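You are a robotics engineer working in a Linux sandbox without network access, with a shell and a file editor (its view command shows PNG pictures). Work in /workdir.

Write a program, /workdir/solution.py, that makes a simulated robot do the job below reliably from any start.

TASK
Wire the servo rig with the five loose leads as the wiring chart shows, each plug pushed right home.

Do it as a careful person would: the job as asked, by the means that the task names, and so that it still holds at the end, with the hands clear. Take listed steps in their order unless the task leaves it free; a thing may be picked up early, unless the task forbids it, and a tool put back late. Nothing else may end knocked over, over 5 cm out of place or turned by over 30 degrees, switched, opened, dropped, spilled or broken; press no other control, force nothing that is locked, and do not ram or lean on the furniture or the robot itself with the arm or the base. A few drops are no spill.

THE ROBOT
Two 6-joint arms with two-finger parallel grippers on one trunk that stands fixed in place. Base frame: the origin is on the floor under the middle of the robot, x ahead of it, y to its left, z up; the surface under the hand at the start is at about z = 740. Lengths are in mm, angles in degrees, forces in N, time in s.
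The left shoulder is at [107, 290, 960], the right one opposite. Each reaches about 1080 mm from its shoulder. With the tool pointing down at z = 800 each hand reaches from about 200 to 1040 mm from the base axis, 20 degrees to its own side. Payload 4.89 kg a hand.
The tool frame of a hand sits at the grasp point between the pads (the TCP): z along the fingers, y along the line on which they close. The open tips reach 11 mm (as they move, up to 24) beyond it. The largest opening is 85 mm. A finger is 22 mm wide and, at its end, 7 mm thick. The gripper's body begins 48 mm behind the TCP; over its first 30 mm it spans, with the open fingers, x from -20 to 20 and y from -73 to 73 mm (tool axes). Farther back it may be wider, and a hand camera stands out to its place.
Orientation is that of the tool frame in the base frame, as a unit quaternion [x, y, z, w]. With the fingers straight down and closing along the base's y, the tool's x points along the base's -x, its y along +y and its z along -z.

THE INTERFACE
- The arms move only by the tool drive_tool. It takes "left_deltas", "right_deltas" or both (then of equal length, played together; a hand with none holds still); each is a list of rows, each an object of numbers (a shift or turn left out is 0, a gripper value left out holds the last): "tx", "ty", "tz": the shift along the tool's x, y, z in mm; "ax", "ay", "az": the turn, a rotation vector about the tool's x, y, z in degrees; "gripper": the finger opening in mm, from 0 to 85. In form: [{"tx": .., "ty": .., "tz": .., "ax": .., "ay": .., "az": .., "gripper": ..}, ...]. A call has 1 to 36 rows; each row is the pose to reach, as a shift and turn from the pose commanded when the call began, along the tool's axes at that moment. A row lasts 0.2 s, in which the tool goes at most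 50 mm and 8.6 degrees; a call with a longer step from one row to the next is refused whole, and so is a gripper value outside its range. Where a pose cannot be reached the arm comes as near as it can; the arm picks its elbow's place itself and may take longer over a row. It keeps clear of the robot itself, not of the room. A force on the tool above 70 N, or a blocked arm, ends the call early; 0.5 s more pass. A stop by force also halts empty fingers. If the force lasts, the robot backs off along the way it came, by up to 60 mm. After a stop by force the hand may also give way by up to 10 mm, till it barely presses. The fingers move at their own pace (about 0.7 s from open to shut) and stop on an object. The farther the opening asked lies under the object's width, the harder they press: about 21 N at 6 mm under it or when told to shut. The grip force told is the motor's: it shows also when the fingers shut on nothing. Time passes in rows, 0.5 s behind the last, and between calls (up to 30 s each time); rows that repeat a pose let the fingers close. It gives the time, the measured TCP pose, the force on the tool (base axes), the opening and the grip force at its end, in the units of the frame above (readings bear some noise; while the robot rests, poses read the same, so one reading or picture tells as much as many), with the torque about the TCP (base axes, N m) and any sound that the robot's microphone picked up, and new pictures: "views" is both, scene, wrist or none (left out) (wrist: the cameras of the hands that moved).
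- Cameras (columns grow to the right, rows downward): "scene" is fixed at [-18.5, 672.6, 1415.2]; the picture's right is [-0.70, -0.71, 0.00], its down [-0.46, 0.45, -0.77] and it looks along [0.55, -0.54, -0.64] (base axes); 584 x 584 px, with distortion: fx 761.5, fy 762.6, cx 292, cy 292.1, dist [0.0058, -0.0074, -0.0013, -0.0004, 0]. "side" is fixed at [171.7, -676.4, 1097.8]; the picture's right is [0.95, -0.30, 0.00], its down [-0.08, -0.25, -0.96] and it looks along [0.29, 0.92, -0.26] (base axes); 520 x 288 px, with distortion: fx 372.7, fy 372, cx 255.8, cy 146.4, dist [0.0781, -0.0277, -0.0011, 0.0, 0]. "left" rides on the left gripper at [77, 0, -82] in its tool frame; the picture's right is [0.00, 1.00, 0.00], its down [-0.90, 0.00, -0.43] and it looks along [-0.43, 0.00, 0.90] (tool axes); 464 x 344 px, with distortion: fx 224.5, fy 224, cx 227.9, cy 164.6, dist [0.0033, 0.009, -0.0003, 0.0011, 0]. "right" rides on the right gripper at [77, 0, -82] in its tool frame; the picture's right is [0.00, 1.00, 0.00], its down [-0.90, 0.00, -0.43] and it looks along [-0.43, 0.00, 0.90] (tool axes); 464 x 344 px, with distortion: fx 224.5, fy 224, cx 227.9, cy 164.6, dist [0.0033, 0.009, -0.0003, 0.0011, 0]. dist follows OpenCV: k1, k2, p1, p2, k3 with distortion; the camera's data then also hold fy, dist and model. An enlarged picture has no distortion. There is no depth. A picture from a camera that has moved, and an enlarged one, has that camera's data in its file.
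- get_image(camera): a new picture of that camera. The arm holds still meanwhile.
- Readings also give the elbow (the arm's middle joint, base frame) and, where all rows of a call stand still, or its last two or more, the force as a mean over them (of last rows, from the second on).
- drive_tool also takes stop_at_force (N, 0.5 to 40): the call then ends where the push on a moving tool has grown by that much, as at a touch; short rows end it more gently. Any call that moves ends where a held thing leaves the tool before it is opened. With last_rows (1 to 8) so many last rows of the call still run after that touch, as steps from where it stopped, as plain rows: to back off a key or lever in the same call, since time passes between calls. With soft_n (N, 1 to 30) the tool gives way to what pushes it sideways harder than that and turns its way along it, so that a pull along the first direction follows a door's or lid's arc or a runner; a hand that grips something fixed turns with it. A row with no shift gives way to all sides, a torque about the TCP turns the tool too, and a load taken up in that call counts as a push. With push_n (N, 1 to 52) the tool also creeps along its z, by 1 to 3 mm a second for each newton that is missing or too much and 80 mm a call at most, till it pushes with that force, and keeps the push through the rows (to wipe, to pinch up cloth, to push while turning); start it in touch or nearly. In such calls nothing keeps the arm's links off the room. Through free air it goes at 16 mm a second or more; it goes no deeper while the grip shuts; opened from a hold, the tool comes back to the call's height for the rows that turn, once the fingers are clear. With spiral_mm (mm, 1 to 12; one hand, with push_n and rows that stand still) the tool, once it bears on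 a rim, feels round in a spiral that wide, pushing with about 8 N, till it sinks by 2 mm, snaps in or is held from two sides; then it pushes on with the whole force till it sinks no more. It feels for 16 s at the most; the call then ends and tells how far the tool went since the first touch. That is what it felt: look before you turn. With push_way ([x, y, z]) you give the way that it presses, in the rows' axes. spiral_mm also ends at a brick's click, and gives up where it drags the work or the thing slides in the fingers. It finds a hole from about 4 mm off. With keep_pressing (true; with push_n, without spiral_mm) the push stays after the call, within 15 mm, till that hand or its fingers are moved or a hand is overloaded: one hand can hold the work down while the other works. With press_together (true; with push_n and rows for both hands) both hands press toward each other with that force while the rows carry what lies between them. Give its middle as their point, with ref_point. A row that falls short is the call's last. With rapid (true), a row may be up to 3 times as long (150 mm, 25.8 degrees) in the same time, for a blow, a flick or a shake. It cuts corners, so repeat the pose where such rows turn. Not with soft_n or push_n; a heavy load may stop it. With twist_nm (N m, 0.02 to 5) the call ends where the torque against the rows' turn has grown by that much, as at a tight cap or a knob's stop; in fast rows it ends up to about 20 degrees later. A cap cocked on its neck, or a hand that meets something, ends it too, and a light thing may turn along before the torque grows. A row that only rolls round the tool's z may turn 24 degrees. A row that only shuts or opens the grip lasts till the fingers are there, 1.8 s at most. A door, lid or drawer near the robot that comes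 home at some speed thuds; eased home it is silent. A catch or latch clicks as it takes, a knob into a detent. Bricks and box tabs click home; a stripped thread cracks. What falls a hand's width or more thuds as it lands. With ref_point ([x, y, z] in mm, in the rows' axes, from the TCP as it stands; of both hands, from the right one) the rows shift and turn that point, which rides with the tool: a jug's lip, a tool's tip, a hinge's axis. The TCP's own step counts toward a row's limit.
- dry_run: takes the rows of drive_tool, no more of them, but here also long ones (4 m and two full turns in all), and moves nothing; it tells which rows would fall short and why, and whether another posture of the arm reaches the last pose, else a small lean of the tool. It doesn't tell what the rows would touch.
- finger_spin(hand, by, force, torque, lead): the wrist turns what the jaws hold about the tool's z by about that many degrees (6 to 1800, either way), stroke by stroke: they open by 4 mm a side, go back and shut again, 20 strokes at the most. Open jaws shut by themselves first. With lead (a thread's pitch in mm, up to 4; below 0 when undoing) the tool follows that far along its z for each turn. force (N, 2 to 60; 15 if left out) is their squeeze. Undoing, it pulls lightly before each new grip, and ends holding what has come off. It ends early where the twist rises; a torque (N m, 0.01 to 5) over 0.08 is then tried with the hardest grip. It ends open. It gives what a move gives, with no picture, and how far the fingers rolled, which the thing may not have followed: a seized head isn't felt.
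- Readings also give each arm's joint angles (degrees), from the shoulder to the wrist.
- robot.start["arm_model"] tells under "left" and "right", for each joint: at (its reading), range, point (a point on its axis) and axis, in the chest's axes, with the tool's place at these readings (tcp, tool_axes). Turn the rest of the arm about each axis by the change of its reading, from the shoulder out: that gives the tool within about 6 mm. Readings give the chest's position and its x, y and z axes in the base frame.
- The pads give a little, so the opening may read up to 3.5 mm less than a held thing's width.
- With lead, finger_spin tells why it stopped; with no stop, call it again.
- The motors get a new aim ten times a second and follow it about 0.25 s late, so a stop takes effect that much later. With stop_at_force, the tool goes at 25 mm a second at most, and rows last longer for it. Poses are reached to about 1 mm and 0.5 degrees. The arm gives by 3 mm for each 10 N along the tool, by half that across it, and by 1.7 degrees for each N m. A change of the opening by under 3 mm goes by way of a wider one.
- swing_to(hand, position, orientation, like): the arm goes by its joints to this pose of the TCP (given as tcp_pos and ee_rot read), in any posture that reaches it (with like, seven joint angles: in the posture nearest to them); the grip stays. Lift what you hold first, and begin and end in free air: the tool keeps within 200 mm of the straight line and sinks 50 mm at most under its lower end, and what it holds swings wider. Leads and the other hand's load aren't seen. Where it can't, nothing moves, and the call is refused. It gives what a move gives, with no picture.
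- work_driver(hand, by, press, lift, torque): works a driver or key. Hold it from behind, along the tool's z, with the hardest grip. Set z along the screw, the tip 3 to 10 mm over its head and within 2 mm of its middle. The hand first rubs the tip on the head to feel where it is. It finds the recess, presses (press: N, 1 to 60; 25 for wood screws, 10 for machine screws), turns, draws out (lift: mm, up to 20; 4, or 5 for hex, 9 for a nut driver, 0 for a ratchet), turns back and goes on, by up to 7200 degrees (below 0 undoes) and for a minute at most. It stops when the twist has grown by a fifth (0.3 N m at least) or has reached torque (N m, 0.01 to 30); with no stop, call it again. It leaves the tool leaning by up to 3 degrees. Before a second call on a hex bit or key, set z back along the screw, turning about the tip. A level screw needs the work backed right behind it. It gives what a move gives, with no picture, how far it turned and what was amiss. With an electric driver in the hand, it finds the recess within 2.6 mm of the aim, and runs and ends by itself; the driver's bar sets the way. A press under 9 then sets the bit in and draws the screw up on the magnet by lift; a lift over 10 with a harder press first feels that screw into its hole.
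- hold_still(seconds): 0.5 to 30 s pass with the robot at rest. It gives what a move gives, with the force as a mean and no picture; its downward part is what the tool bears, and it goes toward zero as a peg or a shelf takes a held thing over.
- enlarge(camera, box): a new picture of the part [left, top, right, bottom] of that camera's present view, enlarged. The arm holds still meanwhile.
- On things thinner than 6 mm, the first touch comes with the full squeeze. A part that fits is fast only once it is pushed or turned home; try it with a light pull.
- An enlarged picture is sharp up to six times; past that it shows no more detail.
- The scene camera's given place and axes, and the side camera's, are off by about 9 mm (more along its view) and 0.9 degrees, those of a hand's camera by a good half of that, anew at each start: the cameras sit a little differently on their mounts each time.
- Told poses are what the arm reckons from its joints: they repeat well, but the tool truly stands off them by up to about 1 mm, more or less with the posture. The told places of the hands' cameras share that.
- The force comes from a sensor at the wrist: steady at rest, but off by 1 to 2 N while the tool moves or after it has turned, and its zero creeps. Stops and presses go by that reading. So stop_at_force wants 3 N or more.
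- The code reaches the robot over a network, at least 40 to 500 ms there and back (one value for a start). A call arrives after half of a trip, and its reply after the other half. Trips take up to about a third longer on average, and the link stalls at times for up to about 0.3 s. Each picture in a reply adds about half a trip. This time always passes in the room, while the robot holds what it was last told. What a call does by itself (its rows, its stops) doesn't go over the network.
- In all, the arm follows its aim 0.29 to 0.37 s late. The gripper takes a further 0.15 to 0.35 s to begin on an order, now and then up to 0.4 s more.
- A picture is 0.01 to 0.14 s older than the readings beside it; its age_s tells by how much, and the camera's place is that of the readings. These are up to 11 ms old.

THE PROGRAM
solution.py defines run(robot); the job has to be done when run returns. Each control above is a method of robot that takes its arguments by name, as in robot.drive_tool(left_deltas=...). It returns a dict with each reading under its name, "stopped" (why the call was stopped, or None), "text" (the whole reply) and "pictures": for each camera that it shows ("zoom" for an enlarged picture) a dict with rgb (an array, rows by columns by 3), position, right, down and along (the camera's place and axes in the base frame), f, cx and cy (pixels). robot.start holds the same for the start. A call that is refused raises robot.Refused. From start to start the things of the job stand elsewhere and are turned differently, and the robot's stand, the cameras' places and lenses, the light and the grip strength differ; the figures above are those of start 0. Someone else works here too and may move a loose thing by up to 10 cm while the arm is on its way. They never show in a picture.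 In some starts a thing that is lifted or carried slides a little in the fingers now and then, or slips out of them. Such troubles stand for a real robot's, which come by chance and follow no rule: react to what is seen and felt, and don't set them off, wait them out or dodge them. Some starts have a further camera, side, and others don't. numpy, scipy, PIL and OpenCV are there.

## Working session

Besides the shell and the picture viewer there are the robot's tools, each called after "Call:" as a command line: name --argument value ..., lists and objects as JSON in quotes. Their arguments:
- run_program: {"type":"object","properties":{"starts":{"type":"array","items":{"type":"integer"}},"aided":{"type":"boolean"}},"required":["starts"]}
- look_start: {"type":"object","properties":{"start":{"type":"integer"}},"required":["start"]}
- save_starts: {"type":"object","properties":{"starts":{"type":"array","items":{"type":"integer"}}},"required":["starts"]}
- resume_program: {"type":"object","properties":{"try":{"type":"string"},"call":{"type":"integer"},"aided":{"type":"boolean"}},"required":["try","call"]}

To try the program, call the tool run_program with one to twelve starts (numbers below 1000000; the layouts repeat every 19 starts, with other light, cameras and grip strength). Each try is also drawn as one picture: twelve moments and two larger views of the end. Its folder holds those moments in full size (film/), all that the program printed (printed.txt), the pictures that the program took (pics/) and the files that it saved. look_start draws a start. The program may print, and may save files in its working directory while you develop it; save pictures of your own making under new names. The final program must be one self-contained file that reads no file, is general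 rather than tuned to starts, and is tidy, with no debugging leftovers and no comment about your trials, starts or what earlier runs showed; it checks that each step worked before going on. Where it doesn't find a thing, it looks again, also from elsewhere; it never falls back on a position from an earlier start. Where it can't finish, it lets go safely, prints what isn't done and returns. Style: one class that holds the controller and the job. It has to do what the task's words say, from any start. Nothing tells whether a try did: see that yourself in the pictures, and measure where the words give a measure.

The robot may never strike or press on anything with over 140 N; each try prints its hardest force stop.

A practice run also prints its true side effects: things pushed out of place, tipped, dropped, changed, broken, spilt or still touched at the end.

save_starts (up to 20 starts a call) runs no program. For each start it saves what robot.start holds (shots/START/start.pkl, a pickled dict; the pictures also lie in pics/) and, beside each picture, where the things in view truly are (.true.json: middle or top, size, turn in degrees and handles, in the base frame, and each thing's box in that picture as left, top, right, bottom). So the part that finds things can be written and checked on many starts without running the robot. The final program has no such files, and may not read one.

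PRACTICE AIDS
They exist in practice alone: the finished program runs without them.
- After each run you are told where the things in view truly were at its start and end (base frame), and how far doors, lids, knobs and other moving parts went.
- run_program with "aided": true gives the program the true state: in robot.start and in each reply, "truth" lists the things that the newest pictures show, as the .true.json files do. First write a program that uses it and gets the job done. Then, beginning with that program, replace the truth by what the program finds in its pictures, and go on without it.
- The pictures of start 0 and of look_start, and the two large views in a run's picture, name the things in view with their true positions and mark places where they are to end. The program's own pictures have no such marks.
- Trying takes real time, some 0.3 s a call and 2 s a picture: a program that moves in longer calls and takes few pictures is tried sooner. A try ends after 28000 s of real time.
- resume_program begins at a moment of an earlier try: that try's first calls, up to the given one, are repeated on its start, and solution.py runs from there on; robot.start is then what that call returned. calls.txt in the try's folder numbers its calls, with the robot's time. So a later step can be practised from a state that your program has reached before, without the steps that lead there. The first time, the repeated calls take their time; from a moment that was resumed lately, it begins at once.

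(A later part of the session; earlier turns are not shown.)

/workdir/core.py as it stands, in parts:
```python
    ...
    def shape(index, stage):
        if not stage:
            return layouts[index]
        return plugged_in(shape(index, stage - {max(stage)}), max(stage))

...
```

Call:
run_program --starts '[4192,4383,4574,4765,4956,5147,5338,5529,5720,5911,6102,6293]'

```text
start 4192: the program ran to its end; ended at 594 s after 350 calls; force stops 0; side effects: none; picture: runs/039_start4192/film.png
truly, at the start (base frame, mm): yellow lead middle [300.0, 125.0, 744.0]; yellow plug middle [418.0, 149.0, 747.0], turned -106.0 degrees; yellow plug middle [389.0, 42.0, 747.0], turned -106.0 degrees; red lead middle [351.0, 196.0, 743.0]; red plug middle [414.0, 274.0, 747.0], turned -60.0 degrees; red plug middle [449.0, 213.0, 747.0], turned -60.0 degrees; blue lead middle [289.0, -45.0, 743.0]; blue plug middle [378.0, -1.0, 747.0], turned -85.0 degrees; blue plug middle [385.0, -71.0, 747.0], turned -85.0 degrees; blue lead middle [286.0, -221.0, 744.0]; blue plug middle [376.0, -180.0, 747.0], turned -86.0 degrees; blue plug middle [381.0, -250.0, 747.0], turned -86.0 degrees; blue lead middle [327.0, -255.0, 743.0]; blue plug middle [418.0, -216.0, 747.0], turned -87.0 degrees; blue plug middle [422.0, -286.0, 747.0], turned -87.0 degrees; rig stop button middle [548.0, 285.0, 813.0], slid to -0.0 (shut 0.0, open 5.0)
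truly, at the end (base frame, mm): yellow lead middle [399.0, 181.0, 753.0]; yellow plug middle [497.0, 285.0, 770.0], turned -90.0 degrees; yellow plug middle [497.0, 80.0, 770.0], turned -90.0 degrees; red lead middle [409.0, 110.0, 758.0]; red plug middle [497.0, 185.0, 770.0], turned -90.0 degrees; red plug middle [497.0, 35.0, 770.0], turned -90.0 degrees; blue lead middle [406.0, -63.0, 755.0]; blue plug middle [496.0, -10.0, 770.0], turned -90.0 degrees; blue plug middle [496.0, -116.0, 770.0], turned -90.0 degrees; blue lead middle [405.0, -194.0, 756.0]; blue plug middle [496.0, -154.0, 770.0], turned -90.0 degrees; blue plug middle [496.0, -236.0, 770.0], turned -90.0 degrees; blue lead middle [405.0, -316.0, 755.0]; blue plug middle [496.0, -274.0, 770.0], turned -90.0 degrees; blue plug middle [496.0, -356.0, 770.0], turned -90.0 degrees; rig stop button middle [548.0, 285.0, 813.0], slid to -0.0 (shut 0.0, open 5.0)
truly, parts that move: rig stop button slides from 0 (shut) to 5 (open) mm: -0 at the start, -0 to -0 on the way, -0 at the end
The rig is wired as the chart shows.

start 4383: the program ran to its end; ended at 595 s after 315 calls; force stops 0; side effects: none; picture: runs/039_start4383/film.png
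truly, at the start (base frame, mm): yellow lead middle [310.0, 115.0, 744.0]; yellow plug middle [411.0, 183.0, 747.0], turned -84.0 degrees; yellow plug middle [424.0, 73.0, 747.0], turned -83.0 degrees; red lead middle [360.0, 314.0, 743.0]; red plug middle [451.0, 356.0, 747.0], turned -86.0 degrees; red plug middle [456.0, 286.0, 747.0], turned -86.0 degrees; blue lead middle [358.0, 44.0, 743.0]; blue plug middle [456.0, 27.0, 747.0], turned -120.0 degrees; blue plug middle [420.0, -33.0, 747.0], turned -120.0 degrees; blue lead middle [327.0, -157.0, 743.0]; blue plug middle [414.0, -109.0, 747.0], turned -82.0 degrees; blue plug middle [424.0, -179.0, 747.0], turned -82.0 degrees; blue lead middle [314.0, -306.0, 743.0]; blue plug middle [387.0, -239.0, 747.0], turned -68.0 degrees; blue plug middle [413.0, -303.0, 747.0], turned -68.0 degrees; rig stop button middle [548.0, 335.0, 813.0], slid to -0.0 (shut 0.0, open 5.0)
truly, at the end (base frame, mm): yellow lead middle [399.0, 233.0, 753.0]; yellow plug middle [497.0, 335.0, 770.0], turned -90.0 degrees; yellow plug middle [497.0, 130.0, 769.0], turned -90.0 degrees; red lead middle [410.0, 161.0, 754.0]; red plug middle [497.0, 235.0, 770.0], turned -90.0 degrees; red plug middle [497.0, 85.0, 769.0], turned -90.0 degrees; blue lead middle [406.0, -13.0, 756.0]; blue plug middle [496.0, 40.0, 770.0], turned -90.0 degrees; blue plug middle [496.0, -66.0, 770.0], turned -90.0 degrees; blue lead middle [405.0, -145.0, 756.0]; blue plug middle [496.0, -104.0, 770.0], turned -90.0 degrees; blue plug middle [496.0, -186.0, 770.0], turned -90.0 degrees; blue lead middle [405.0, -265.0, 756.0]; blue plug middle [496.0, -224.0, 770.0], turned -90.0 degrees; blue plug middle [496.0, -306.0, 770.0], turned -90.0 degrees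; rig stop button middle [548.0, 335.0, 813.0], slid to -0.0 (shut 0.0, open 5.0)
truly, parts that move: rig stop button slides from 0 (shut) to 5 (open) mm: -0 at the start, -0 to -0 on the way, -0 at the end
The rig is wired as the chart shows.

start 4574: the program ran to its end; ended at 548 s after 307 calls; force stops 0; side effects: none; picture: runs/039_start4574/film.png
truly, at the start (base frame, mm): yellow lead middle [466.0, 113.0, 743.0]; yellow plug middle [556.0, 194.0, 747.0], turned -75.0 degrees; yellow plug middle [584.0, 87.0, 747.0], turned -75.0 degrees; red lead middle [422.0, 293.0, 743.0]; red plug middle [519.0, 315.0, 747.0], turned -98.0 degrees; red plug middle [510.0, 246.0, 747.0], turned -98.0 degrees; blue lead middle [382.0, -55.0, 743.0]; blue plug middle [479.0, -33.0, 747.0], turned -97.0 degrees; blue plug middle [470.0, -102.0, 747.0], turned -97.0 degrees; blue lead middle [461.0, -228.0, 743.0]; blue plug middle [551.0, -193.0, 747.0], turned -85.0 degrees; blue plug middle [556.0, -263.0, 747.0], turned -85.0 degrees; blue lead middle [327.0, -332.0, 743.0]; blue plug middle [400.0, -264.0, 747.0], turned -68.0 degrees; blue plug middle [426.0, -329.0, 747.0], turned -68.0 degrees; rig stop button middle [648.0, 285.0, 813.0], slid to -0.0 (shut 0.0, open 5.0)
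truly, at the end (base frame, mm): yellow lead middle [499.0, 181.0, 753.0]; yellow plug middle [597.0, 285.0, 769.0], turned -90.0 degrees; yellow plug middle [597.0, 80.0, 770.0], turned -90.0 degrees; red lead middle [509.0, 111.0, 758.0]; red plug middle [597.0, 185.0, 770.0], turned -90.0 degrees; red plug middle [597.0, 35.0, 770.0], turned -90.0 degrees; blue lead middle [506.0, -63.0, 756.0]; blue plug middle [596.0, -10.0, 770.0], turned -90.0 degrees; blue plug middle [596.0, -116.0, 770.0], turned -90.0 degrees; blue lead middle [505.0, -188.0, 755.0]; blue plug middle [596.0, -154.0, 769.0], turned -90.0 degrees; blue plug middle [596.0, -236.0, 770.0], turned -90.0 degrees; blue lead middle [505.0, -315.0, 756.0]; blue plug middle [596.0, -274.0, 770.0], turned -90.0 degrees; blue plug middle [596.0, -356.0, 770.0], turned -90.0 degrees; rig stop button middle [648.0, 285.0, 813.0], slid to -0.0 (shut 0.0, open 5.0)
truly, parts that move: rig stop button slides from 0 (shut) to 5 (open) mm: -0 at the start, -0 to -0 on the way, -0 at the end
The rig is wired as the chart shows.

start 4765: the program ran to its end; ended at 528 s after 311 calls; force stops 0; side effects: none; picture: runs/039_start4765/film.png
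truly, at the start (base frame, mm): yellow lead middle [333.0, 120.0, 744.0]; yellow plug middle [435.0, 189.0, 747.0], turned -82.0 degrees; yellow plug middle [445.0, 77.0, 747.0], turned -84.0 degrees; red lead middle [379.0, 226.0, 743.0]; red plug middle [435.0, 308.0, 747.0], turned -55.0 degrees; red plug middle [476.0, 251.0, 747.0], turned -55.0 degrees; blue lead middle [354.0, -12.0, 743.0]; blue plug middle [445.0, 29.0, 747.0], turned -86.0 degrees; blue plug middle [450.0, -40.0, 747.0], turned -86.0 degrees; blue lead middle [381.0, -177.0, 743.0]; blue plug middle [469.0, -131.0, 747.0], turned -83.0 degrees; blue plug middle [478.0, -200.0, 747.0], turned -82.0 degrees; blue lead middle [310.0, -339.0, 743.0]; blue plug middle [387.0, -275.0, 747.0], turned -71.0 degrees; blue plug middle [410.0, -342.0, 747.0], turned -71.0 degrees; rig stop button middle [548.0, 335.0, 813.0], slid to -0.0 (shut 0.0, open 5.0)
truly, at the end (base frame, mm): yellow lead middle [399.0, 231.0, 754.0]; yellow plug middle [497.0, 335.0, 770.0], turned -90.0 degrees; yellow plug middle [497.0, 130.0, 770.0], turned -90.0 degrees; red lead middle [409.0, 160.0, 758.0]; red plug middle [497.0, 235.0, 770.0], turned -90.0 degrees; red plug middle [497.0, 85.0, 770.0], turned -90.0 degrees; blue lead middle [406.0, -12.0, 756.0]; blue plug middle [496.0, 40.0, 770.0], turned -90.0 degrees; blue plug middle [496.0, -66.0, 770.0], turned -90.0 degrees; blue lead middle [405.0, -145.0, 756.0]; blue plug middle [496.0, -104.0, 770.0], turned -90.0 degrees; blue plug middle [496.0, -186.0, 770.0], turned -90.0 degrees; blue lead middle [405.0, -264.0, 756.0]; blue plug middle [496.0, -224.0, 770.0], turned -90.0 degrees; blue plug middle [496.0, -306.0, 770.0], turned -90.0 degrees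; rig stop button middle [548.0, 335.0, 813.0], slid to -0.0 (shut 0.0, open 5.0)
truly, parts that move: rig stop button slides from 0 (shut) to 5 (open) mm: -0 at the start, -0 to -0 on the way, -0 at the end
The rig is wired as the chart shows.

start 4956: the program ran to its end; ended at 538 s after 315 calls; force stops 0; side effects: none; picture: runs/039_start4956/film.png
truly, at the start (base frame, mm): yellow lead middle [348.0, 106.0, 744.0]; yellow plug middle [448.0, 182.0, 747.0], turned -85.0 degrees; yellow plug middle [458.0, 72.0, 747.0], turned -85.0 degrees; red lead middle [356.0, 362.0, 743.0]; red plug middle [449.0, 399.0, 747.0], turned -89.0 degrees; red plug middle [451.0, 329.0, 747.0], turned -89.0 degrees; blue lead middle [252.0, 128.0, 743.0]; blue plug middle [340.0, 174.0, 747.0], turned -83.0 degrees; blue plug middle [349.0, 105.0, 747.0], turned -83.0 degrees; blue lead middle [231.0, -103.0, 743.0]; blue plug middle [298.0, -30.0, 747.0], turned -63.0 degrees; blue plug middle [330.0, -93.0, 747.0], turned -63.0 degrees; blue lead middle [244.0, -221.0, 743.0]; blue plug middle [334.0, -179.0, 747.0], turned -85.0 degrees; blue plug middle [340.0, -248.0, 747.0], turned -85.0 degrees; rig stop button middle [548.0, 385.0, 813.0], slid to -0.0 (shut 0.0, open 5.0)
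truly, at the end (base frame, mm): yellow lead middle [400.0, 275.0, 753.0]; yellow plug middle [497.0, 385.0, 769.0], turned -90.0 degrees; yellow plug middle [497.0, 180.0, 770.0], turned -90.0 degrees; red lead middle [410.0, 210.0, 755.0]; red plug middle [497.0, 285.0, 770.0], turned -90.0 degrees; red plug middle [497.0, 135.0, 770.0], turned -90.0 degrees; blue lead middle [406.0, 37.0, 756.0]; blue plug middle [496.0, 90.0, 770.0], turned -90.0 degrees; blue plug middle [496.0, -16.0, 770.0], turned -90.0 degrees; blue lead middle [405.0, -95.0, 756.0]; blue plug middle [496.0, -54.0, 770.0], turned -90.0 degrees; blue plug middle [496.0, -136.0, 770.0], turned -90.0 degrees; blue lead middle [405.0, -215.0, 756.0]; blue plug middle [496.0, -174.0, 770.0], turned -90.0 degrees; blue plug middle [496.0, -256.0, 770.0], turned -90.0 degrees; rig stop button middle [548.0, 385.0, 813.0], slid to -0.0 (shut 0.0, open 5.0)
truly, parts that move: rig stop button slides from 0 (shut) to 5 (open) mm: -0 at the start, -0 to -0 on the way, -0 at the end
The rig is wired as the chart shows.

start 5147: the program ran to its end; ended at 576 s after 312 calls; force stops 0; side effects: none; picture: runs/039_start5147/film.png
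truly, at the start (base frame, mm): yellow lead middle [355.0, 161.0, 743.0]; yellow plug middle [470.0, 197.0, 747.0], turned -99.0 degrees; yellow plug middle [452.0, 89.0, 747.0], turned -99.0 degrees; red lead middle [371.0, 272.0, 743.0]; red plug middle [438.0, 346.0, 747.0], turned -62.0 degrees; red plug middle [470.0, 284.0, 747.0], turned -62.0 degrees; blue lead middle [345.0, -57.0, 743.0]; blue plug middle [395.0, 29.0, 747.0], turned -51.0 degrees; blue plug middle [439.0, -26.0, 747.0], turned -51.0 degrees; blue lead middle [295.0, -212.0, 743.0]; blue plug middle [363.0, -139.0, 747.0], turned -64.0 degrees; blue plug middle [394.0, -202.0, 747.0], turned -64.0 degrees; blue lead middle [295.0, -299.0, 743.0]; blue plug middle [387.0, -263.0, 747.0], turned -89.0 degrees; blue plug middle [388.0, -333.0, 747.0], turned -89.0 degrees; rig stop button middle [548.0, 335.0, 813.0], slid to -0.0 (shut 0.0, open 5.0)
truly, at the end (base frame, mm): yellow lead middle [399.0, 231.0, 754.0]; yellow plug middle [497.0, 335.0, 770.0], turned -90.0 degrees; yellow plug middle [497.0, 130.0, 770.0], turned -90.0 degrees; red lead middle [409.0, 160.0, 758.0]; red plug middle [497.0, 235.0, 770.0], turned -90.0 degrees; red plug middle [497.0, 85.0, 770.0], turned -90.0 degrees; blue lead middle [406.0, -13.0, 755.0]; blue plug middle [496.0, 40.0, 770.0], turned -90.0 degrees; blue plug middle [496.0, -66.0, 770.0], turned -90.0 degrees; blue lead middle [405.0, -146.0, 755.0]; blue plug middle [496.0, -104.0, 770.0], turned -90.0 degrees; blue plug middle [496.0, -186.0, 770.0], turned -90.0 degrees; blue lead middle [405.0, -265.0, 756.0]; blue plug middle [496.0, -224.0, 770.0], turned -90.0 degrees; blue plug middle [496.0, -306.0, 770.0], turned -90.0 degrees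; rig stop button middle [548.0, 335.0, 813.0], slid to -0.0 (shut 0.0, open 5.0)
truly, parts that move: rig stop button slides from 0 (shut) to 5 (open) mm: -0 at the start, -0 to -0 on the way, -0 at the end
The rig is wired as the chart shows.

start 5338: the program ran to its end; ended at 529 s after 313 calls; force stops 0; side effects: none; picture: runs/039_start5338/film.png
truly, at the start (base frame, mm): yellow lead middle [351.0, 156.0, 743.0]; yellow plug middle [463.0, 202.0, 747.0], turned -94.0 degrees; yellow plug middle [454.0, 93.0, 747.0], turned -94.0 degrees; red lead middle [326.0, 342.0, 743.0]; red plug middle [426.0, 342.0, 747.0], turned -111.0 degrees; red plug middle [402.0, 276.0, 747.0], turned -111.0 degrees; blue lead middle [380.0, -23.0, 743.0]; blue plug middle [464.0, 29.0, 747.0], turned -79.0 degrees; blue plug middle [478.0, -40.0, 747.0], turned -79.0 degrees; blue lead middle [364.0, -156.0, 743.0]; blue plug middle [449.0, -103.0, 747.0], turned -78.0 degrees; blue plug middle [462.0, -171.0, 747.0], turned -78.0 degrees; blue lead middle [331.0, -314.0, 743.0]; blue plug middle [422.0, -273.0, 747.0], turned -87.0 degrees; blue plug middle [426.0, -343.0, 747.0], turned -87.0 degrees; rig stop button middle [548.0, 335.0, 813.0], slid to -0.0 (shut 0.0, open 5.0)
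truly, at the end (base frame, mm): yellow lead middle [399.0, 231.0, 754.0]; yellow plug middle [497.0, 335.0, 770.0], turned -90.0 degrees; yellow plug middle [497.0, 130.0, 770.0], turned -90.0 degrees; red lead middle [409.0, 160.0, 758.0]; red plug middle [497.0, 235.0, 770.0], turned -90.0 degrees; red plug middle [497.0, 85.0, 770.0], turned -90.0 degrees; blue lead middle [406.0, -13.0, 756.0]; blue plug middle [496.0, 40.0, 770.0], turned -90.0 degrees; blue plug middle [496.0, -66.0, 770.0], turned -90.0 degrees; blue lead middle [405.0, -145.0, 756.0]; blue plug middle [496.0, -104.0, 770.0], turned -90.0 degrees; blue plug middle [496.0, -186.0, 770.0], turned -90.0 degrees; blue lead middle [405.0, -265.0, 756.0]; blue plug middle [496.0, -224.0, 770.0], turned -90.0 degrees; blue plug middle [496.0, -306.0, 770.0], turned -90.0 degrees; rig stop button middle [548.0, 335.0, 813.0], slid to -0.0 (shut 0.0, open 5.0)
truly, parts that move: rig stop button slides from 0 (shut) to 5 (open) mm: -0 at the start, -0 to -0 on the way, -0 at the end
The rig is wired as the chart shows.

start 5529: the program ran to its end; ended at 557 s after 297 calls; force stops 0; side effects: none; picture: runs/039_start5529/film.png
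truly, at the start (base frame, mm): yellow lead middle [371.0, 213.0, 743.0]; yellow plug middle [470.0, 283.0, 747.0], turned -82.0 degrees; yellow plug middle [485.0, 174.0, 747.0], turned -83.0 degrees; red lead middle [391.0, 393.0, 743.0]; red plug middle [491.0, 400.0, 747.0], turned -106.0 degrees; red plug middle [471.0, 333.0, 747.0], turned -106.0 degrees; blue lead middle [373.0, 142.0, 745.0]; blue plug middle [469.0, 123.0, 747.0], turned -124.0 degrees; blue plug middle [433.0, 62.0, 747.0], turned -121.0 degrees; blue lead middle [275.0, -11.0, 743.0]; blue plug middle [366.0, 29.0, 747.0], turned -87.0 degrees; blue plug middle [370.0, -41.0, 747.0], turned -87.0 degrees; blue lead middle [366.0, -129.0, 743.0]; blue plug middle [463.0, -106.0, 747.0], turned -97.0 degrees; blue plug middle [455.0, -175.0, 747.0], turned -97.0 degrees; rig stop button middle [598.0, 435.0, 813.0], slid to -0.0 (shut 0.0, open 5.0)
truly, at the end (base frame, mm): yellow lead middle [449.0, 332.0, 754.0]; yellow plug middle [547.0, 435.0, 770.0], turned -90.0 degrees; yellow plug middle [547.0, 230.0, 770.0], turned -90.0 degrees; red lead middle [459.0, 261.0, 757.0]; red plug middle [547.0, 335.0, 770.0], turned -90.0 degrees; red plug middle [547.0, 185.0, 770.0], turned -90.0 degrees; blue lead middle [456.0, 87.0, 756.0]; blue plug middle [546.0, 140.0, 770.0], turned -90.0 degrees; blue plug middle [546.0, 34.0, 770.0], turned -90.0 degrees; blue lead middle [455.0, -44.0, 755.0]; blue plug middle [546.0, -4.0, 770.0], turned -90.0 degrees; blue plug middle [546.0, -86.0, 770.0], turned -90.0 degrees; blue lead middle [455.0, -165.0, 755.0]; blue plug middle [546.0, -124.0, 770.0], turned -90.0 degrees; blue plug middle [546.0, -206.0, 770.0], turned -90.0 degrees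; rig stop button middle [598.0, 435.0, 813.0], slid to -0.0 (shut 0.0, open 5.0)
truly, parts that move: rig stop button slides from 0 (shut) to 5 (open) mm: -0 at the start, -0 to -0 on the way, -0 at the end
The rig is wired as the chart shows.

start 5720: the program ran to its end; ended at 574 s after 330 calls; force stops 0; side effects: none; picture: runs/039_start5720/film.png
truly, at the start (base frame, mm): yellow lead middle [322.0, 111.0, 743.0]; yellow plug middle [438.0, 145.0, 747.0], turned -101.0 degrees; yellow plug middle [418.0, 36.0, 747.0], turned -101.0 degrees; red lead middle [277.0, 214.0, 743.0]; red plug middle [360.0, 270.0, 747.0], turned -76.0 degrees; red plug middle [376.0, 202.0, 747.0], turned -76.0 degrees; blue lead middle [279.0, -88.0, 743.0]; blue plug middle [366.0, -39.0, 747.0], turned -78.0 degrees; blue plug middle [375.0, -103.0, 747.0], turned -78.0 degrees; blue lead middle [290.0, -180.0, 743.0]; blue plug middle [389.0, -175.0, 747.0], turned -105.0 degrees; blue plug middle [368.0, -240.0, 747.0], turned -109.0 degrees; blue lead middle [392.0, -258.0, 743.0]; blue plug middle [477.0, -197.0, 747.0], turned -105.0 degrees; blue plug middle [459.0, -265.0, 747.0], turned -105.0 degrees; rig stop button middle [548.0, 285.0, 813.0], slid to -0.0 (shut 0.0, open 5.0)
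truly, at the end (base frame, mm): yellow lead middle [407.0, 161.0, 753.0]; yellow plug middle [496.0, 285.0, 769.0], turned -90.0 degrees; yellow plug middle [497.0, 80.0, 769.0], turned -90.0 degrees; red lead middle [411.0, 120.0, 756.0]; red plug middle [497.0, 185.0, 770.0], turned -90.0 degrees; red plug middle [497.0, 35.0, 770.0], turned -90.0 degrees; blue lead middle [405.0, -63.0, 754.0]; blue plug middle [496.0, -10.0, 770.0], turned -90.0 degrees; blue plug middle [495.0, -116.0, 769.0], turned -90.0 degrees; blue lead middle [405.0, -194.0, 756.0]; blue plug middle [496.0, -154.0, 770.0], turned -90.0 degrees; blue plug middle [496.0, -236.0, 770.0], turned -90.0 degrees; blue lead middle [426.0, -356.0, 756.0]; blue plug middle [496.0, -274.0, 770.0], turned -90.0 degrees; blue plug middle [496.0, -356.0, 770.0], turned -90.0 degrees; rig stop button middle [548.0, 285.0, 813.0], slid to -0.0 (shut 0.0, open 5.0)
truly, parts that move: rig stop button slides from 0 (shut) to 5 (open) mm: -0 at the start, -0 to -0 on the way, -0 at the end
The rig is wired as the chart shows.

start 5911: the program ran to its end; ended at 689 s after 366 calls; force stops 0; side effects: none; picture: runs/039_start5911/film.png
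truly, at the start (base frame, mm): yellow lead middle [456.0, 338.0, 743.0]; yellow plug middle [572.0, 370.0, 747.0], turned -102.0 degrees; yellow plug middle [550.0, 262.0, 747.0], turned -102.0 degrees; red lead middle [408.0, 384.0, 744.0]; red plug middle [496.0, 432.0, 747.0], turned -82.0 degrees; red plug middle [505.0, 363.0, 747.0], turned -81.0 degrees; blue lead middle [475.0, 139.0, 743.0]; blue plug middle [574.0, 148.0, 747.0], turned -105.0 degrees; blue plug middle [556.0, 81.0, 747.0], turned -105.0 degrees; blue lead middle [427.0, -69.0, 743.0]; blue plug middle [512.0, -18.0, 747.0], turned -80.0 degrees; blue plug middle [524.0, -87.0, 747.0], turned -80.0 degrees; blue lead middle [490.0, -83.0, 744.0]; blue plug middle [578.0, -36.0, 747.0], turned -82.0 degrees; blue plug middle [586.0, -105.0, 747.0], turned -82.0 degrees; rig stop button middle [648.0, 435.0, 813.0], slid to -0.0 (shut 0.0, open 5.0)
truly, at the end (base frame, mm): yellow lead middle [499.0, 333.0, 754.0]; yellow plug middle [597.0, 435.0, 770.0], turned -90.0 degrees; yellow plug middle [597.0, 230.0, 770.0], turned -90.0 degrees; red lead middle [509.0, 261.0, 758.0]; red plug middle [597.0, 335.0, 770.0], turned -90.0 degrees; red plug middle [597.0, 185.0, 770.0], turned -90.0 degrees; blue lead middle [506.0, 87.0, 756.0]; blue plug middle [596.0, 140.0, 770.0], turned -90.0 degrees; blue plug middle [596.0, 34.0, 770.0], turned -90.0 degrees; blue lead middle [505.0, -45.0, 756.0]; blue plug middle [596.0, -4.0, 770.0], turned -90.0 degrees; blue plug middle [596.0, -86.0, 770.0], turned -90.0 degrees; blue lead middle [505.0, -165.0, 756.0]; blue plug middle [596.0, -124.0, 770.0], turned -90.0 degrees; blue plug middle [596.0, -206.0, 770.0], turned -90.0 degrees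; rig stop button middle [648.0, 435.0, 813.0], slid to -0.0 (shut 0.0, open 5.0)
truly, parts that move: rig stop button slides from 0 (shut) to 5 (open) mm: -0 at the start, -0 to -0 on the way, -0 at the end
The rig is wired as the chart shows.

start 6102: the program ran to its end; ended at 611 s after 333 calls; force stops 0; side effects: none; picture: runs/039_start6102/film.png
truly, at the start (base frame, mm): yellow lead middle [354.0, 120.0, 743.0]; yellow plug middle [468.0, 160.0, 747.0], turned -98.0 degrees; yellow plug middle [453.0, 51.0, 747.0], turned -98.0 degrees; red lead middle [433.0, 308.0, 743.0]; red plug middle [533.0, 307.0, 747.0], turned -110.0 degrees; red plug middle [509.0, 242.0, 747.0], turned -110.0 degrees; blue lead middle [413.0, -70.0, 743.0]; blue plug middle [481.0, 3.0, 747.0], turned -63.0 degrees; blue plug middle [512.0, -60.0, 747.0], turned -63.0 degrees; blue lead middle [295.0, -141.0, 743.0]; blue plug middle [384.0, -97.0, 747.0], turned -85.0 degrees; blue plug middle [391.0, -167.0, 747.0], turned -85.0 degrees; blue lead middle [361.0, -263.0, 743.0]; blue plug middle [461.0, -259.0, 747.0], turned -108.0 degrees; blue plug middle [439.0, -326.0, 747.0], turned -108.0 degrees; rig stop button middle [598.0, 335.0, 813.0], slid to -0.0 (shut 0.0, open 5.0)
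truly, at the end (base frame, mm): yellow lead middle [449.0, 233.0, 754.0]; yellow plug middle [547.0, 335.0, 770.0], turned -90.0 degrees; yellow plug middle [547.0, 130.0, 770.0], turned -90.0 degrees; red lead middle [460.0, 161.0, 754.0]; red plug middle [547.0, 235.0, 770.0], turned -90.0 degrees; red plug middle [547.0, 85.0, 770.0], turned -90.0 degrees; blue lead middle [456.0, -14.0, 755.0]; blue plug middle [546.0, 40.0, 770.0], turned -90.0 degrees; blue plug middle [546.0, -66.0, 770.0], turned -90.0 degrees; blue lead middle [455.0, -145.0, 755.0]; blue plug middle [546.0, -104.0, 770.0], turned -90.0 degrees; blue plug middle [546.0, -186.0, 770.0], turned -90.0 degrees; blue lead middle [455.0, -264.0, 755.0]; blue plug middle [546.0, -224.0, 770.0], turned -90.0 degrees; blue plug middle [546.0, -306.0, 770.0], turned -90.0 degrees; rig stop button middle [598.0, 335.0, 813.0], slid to -0.0 (shut 0.0, open 5.0)
truly, parts that move: rig stop button slides from 0 (shut) to 5 (open) mm: -0 at the start, -0 to -0 on the way, -0 at the end
The rig is wired as the chart shows.

start 6293: the program ran to its end; ended at 629 s after 331 calls; force stops 0; side effects: none; picture: runs/039_start6293/film.png
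truly, at the start (base frame, mm): yellow lead middle [295.0, 164.0, 743.0]; yellow plug middle [415.0, 150.0, 747.0], turned -124.0 degrees; yellow plug middle [354.0, 58.0, 747.0], turned -124.0 degrees; red lead middle [267.0, 296.0, 743.0]; red plug middle [362.0, 327.0, 747.0], turned -92.0 degrees; red plug middle [360.0, 258.0, 747.0], turned -92.0 degrees; blue lead middle [356.0, -36.0, 743.0]; blue plug middle [451.0, -6.0, 747.0], turned -93.0 degrees; blue plug middle [447.0, -76.0, 747.0], turned -93.0 degrees; blue lead middle [370.0, -168.0, 743.0]; blue plug middle [459.0, -124.0, 747.0], turned -84.0 degrees; blue plug middle [466.0, -193.0, 747.0], turned -84.0 degrees; blue lead middle [282.0, -298.0, 743.0]; blue plug middle [352.0, -227.0, 747.0], turned -65.0 degrees; blue plug middle [382.0, -291.0, 747.0], turned -65.0 degrees; rig stop button middle [548.0, 335.0, 813.0], slid to -0.0 (shut 0.0, open 5.0)
truly, at the end (base frame, mm): yellow lead middle [405.0, 212.0, 757.0]; yellow plug middle [497.0, 335.0, 770.0], turned -90.0 degrees; yellow plug middle [497.0, 130.0, 770.0], turned -90.0 degrees; red lead middle [415.0, 179.0, 759.0]; red plug middle [497.0, 235.0, 770.0], turned -90.0 degrees; red plug middle [497.0, 85.0, 770.0], turned -91.0 degrees; blue lead middle [406.0, -13.0, 755.0]; blue plug middle [496.0, 40.0, 770.0], turned -90.0 degrees; blue plug middle [496.0, -66.0, 770.0], turned -90.0 degrees; blue lead middle [405.0, -145.0, 756.0]; blue plug middle [496.0, -104.0, 770.0], turned -90.0 degrees; blue plug middle [496.0, -186.0, 770.0], turned -90.0 degrees; blue lead middle [405.0, -264.0, 756.0]; blue plug middle [496.0, -224.0, 770.0], turned -90.0 degrees; blue plug middle [496.0, -306.0, 770.0], turned -90.0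 degrees; rig stop button middle [548.0, 335.0, 813.0], slid to -0.0 (shut 0.0, open 5.0)
truly, parts that move: rig stop button slides from 0 (shut) to 5 (open) mm: -0 at the start, -0 to -0 on the way, -0 at the end
The rig is wired as the chart shows.
```

```bash
cd /workdir && cmp solution.py final_039.py && echo same && ls runs/039_start5720 runs/039_start5720/film && ls runs/039_start5720/pics | tail -24 && cat runs/039_start5720/printed.txt
```

```text
same
runs/039_start5720:
calls.txt
film
film.png
pics
printed.txt
solution.py

runs/039_start5720/film:
00_0s.png
01_25s.png
02_50s.png
03_81s.png
04_117s.png
05_156s.png
06_201s.png
07_260s.png
08_323s.png
09_378s.png
10_473s.png
11_574s.png
347_zoom.json
347_zoom.png
348_zoom.json
348_zoom.png
350_zoom.json
350_zoom.png
352_zoom.json
352_zoom.png
354_zoom.json
354_zoom.png
357_zoom.json
357_zoom.png
360_zoom.json
360_zoom.png
362_zoom.json
362_zoom.png
364_zoom.json
364_zoom.png
366_zoom.json
366_zoom.png
368_zoom.json
368_zoom.png
370_zoom.json
370_zoom.png
The rig is wired as the chart shows.
```

View /workdir/runs/039_start5720/film.png

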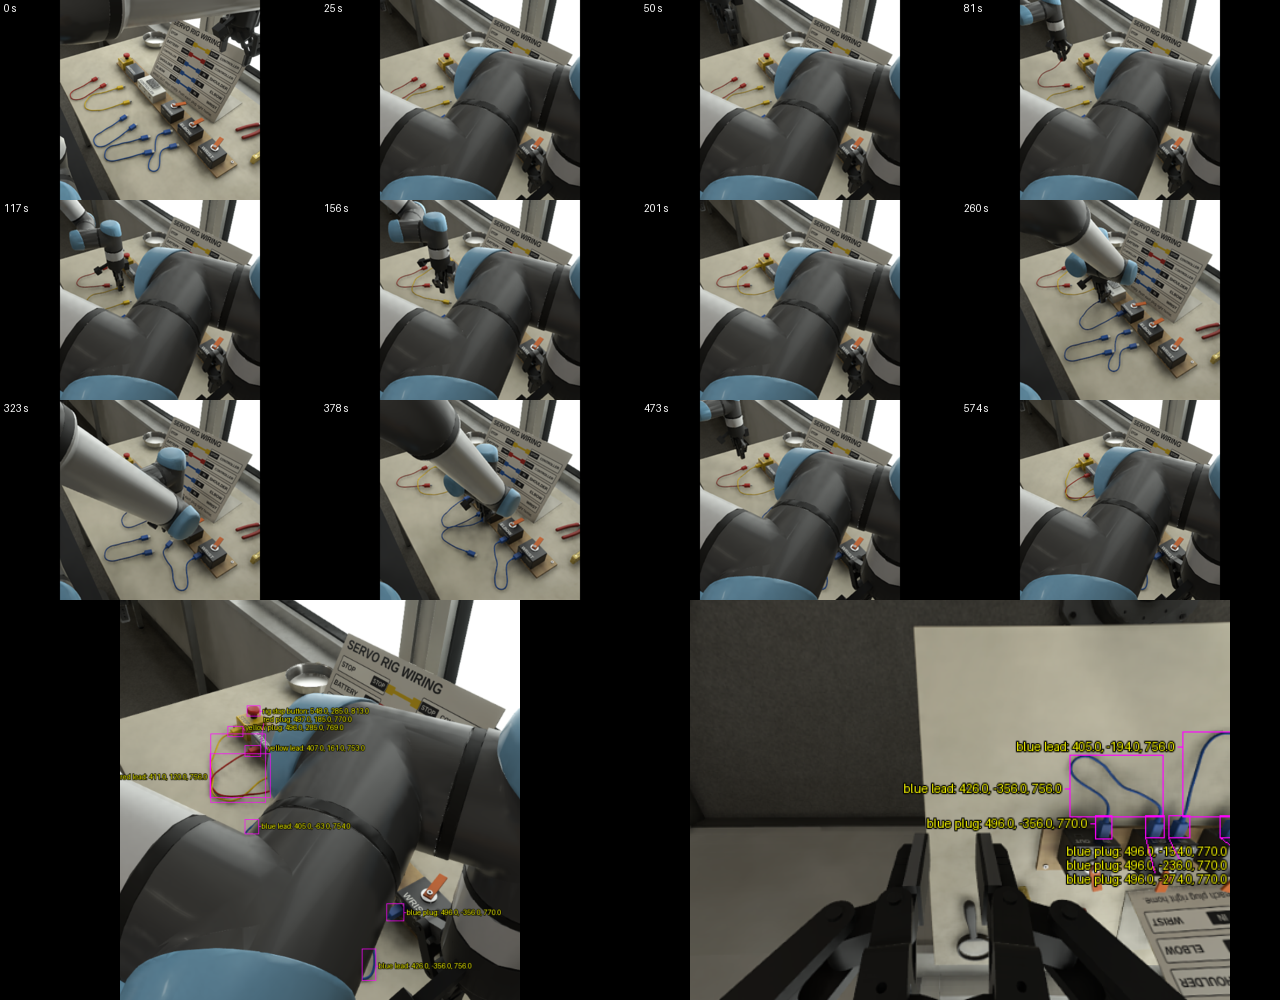

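```bash
cd /workdir && cat > t37.py <<'E'
import glob,sys,cv2,numpy as np
rows=[]
for d in sys.argv[2:]:
    fs=sorted(glob.glob(d+'/pics/*_zoom.png'))[-10:]
    ims=[]
    for f in fs:
        im=cv2.imread(f); h,w=im.shape[:2]
        im=im[int(.08*h):int(.92*h),int(.3*w):int(.7*w)]
        ims.append(cv2.resize(im,(150,242),interpolation=cv2.INTER_AREA))
    r=np.hstack(ims); cv2.putText(r,d.split('start')[-1],(3,16),0,0.55,(0,255,255),2); rows.append(r)
cv2.imwrite(sys.argv[1],np.vstack(rows))
E
mkdir -p v; python3 t37.py v/final_a.png runs/039_start5720 runs/039_start4192 runs/039_start4383 runs/039_start4574 runs/039_start4765 runs/039_start4956
python3 t37.py v/final_b.png runs/039_start5147 runs/039_start5338 runs/039_start5529 runs/039_start5911 runs/039_start6102 runs/039_start6293; cat runs/039_start*/printed.txt | sort | uniq -c
```

```text
     12 The rig is wired as the chart shows.
```

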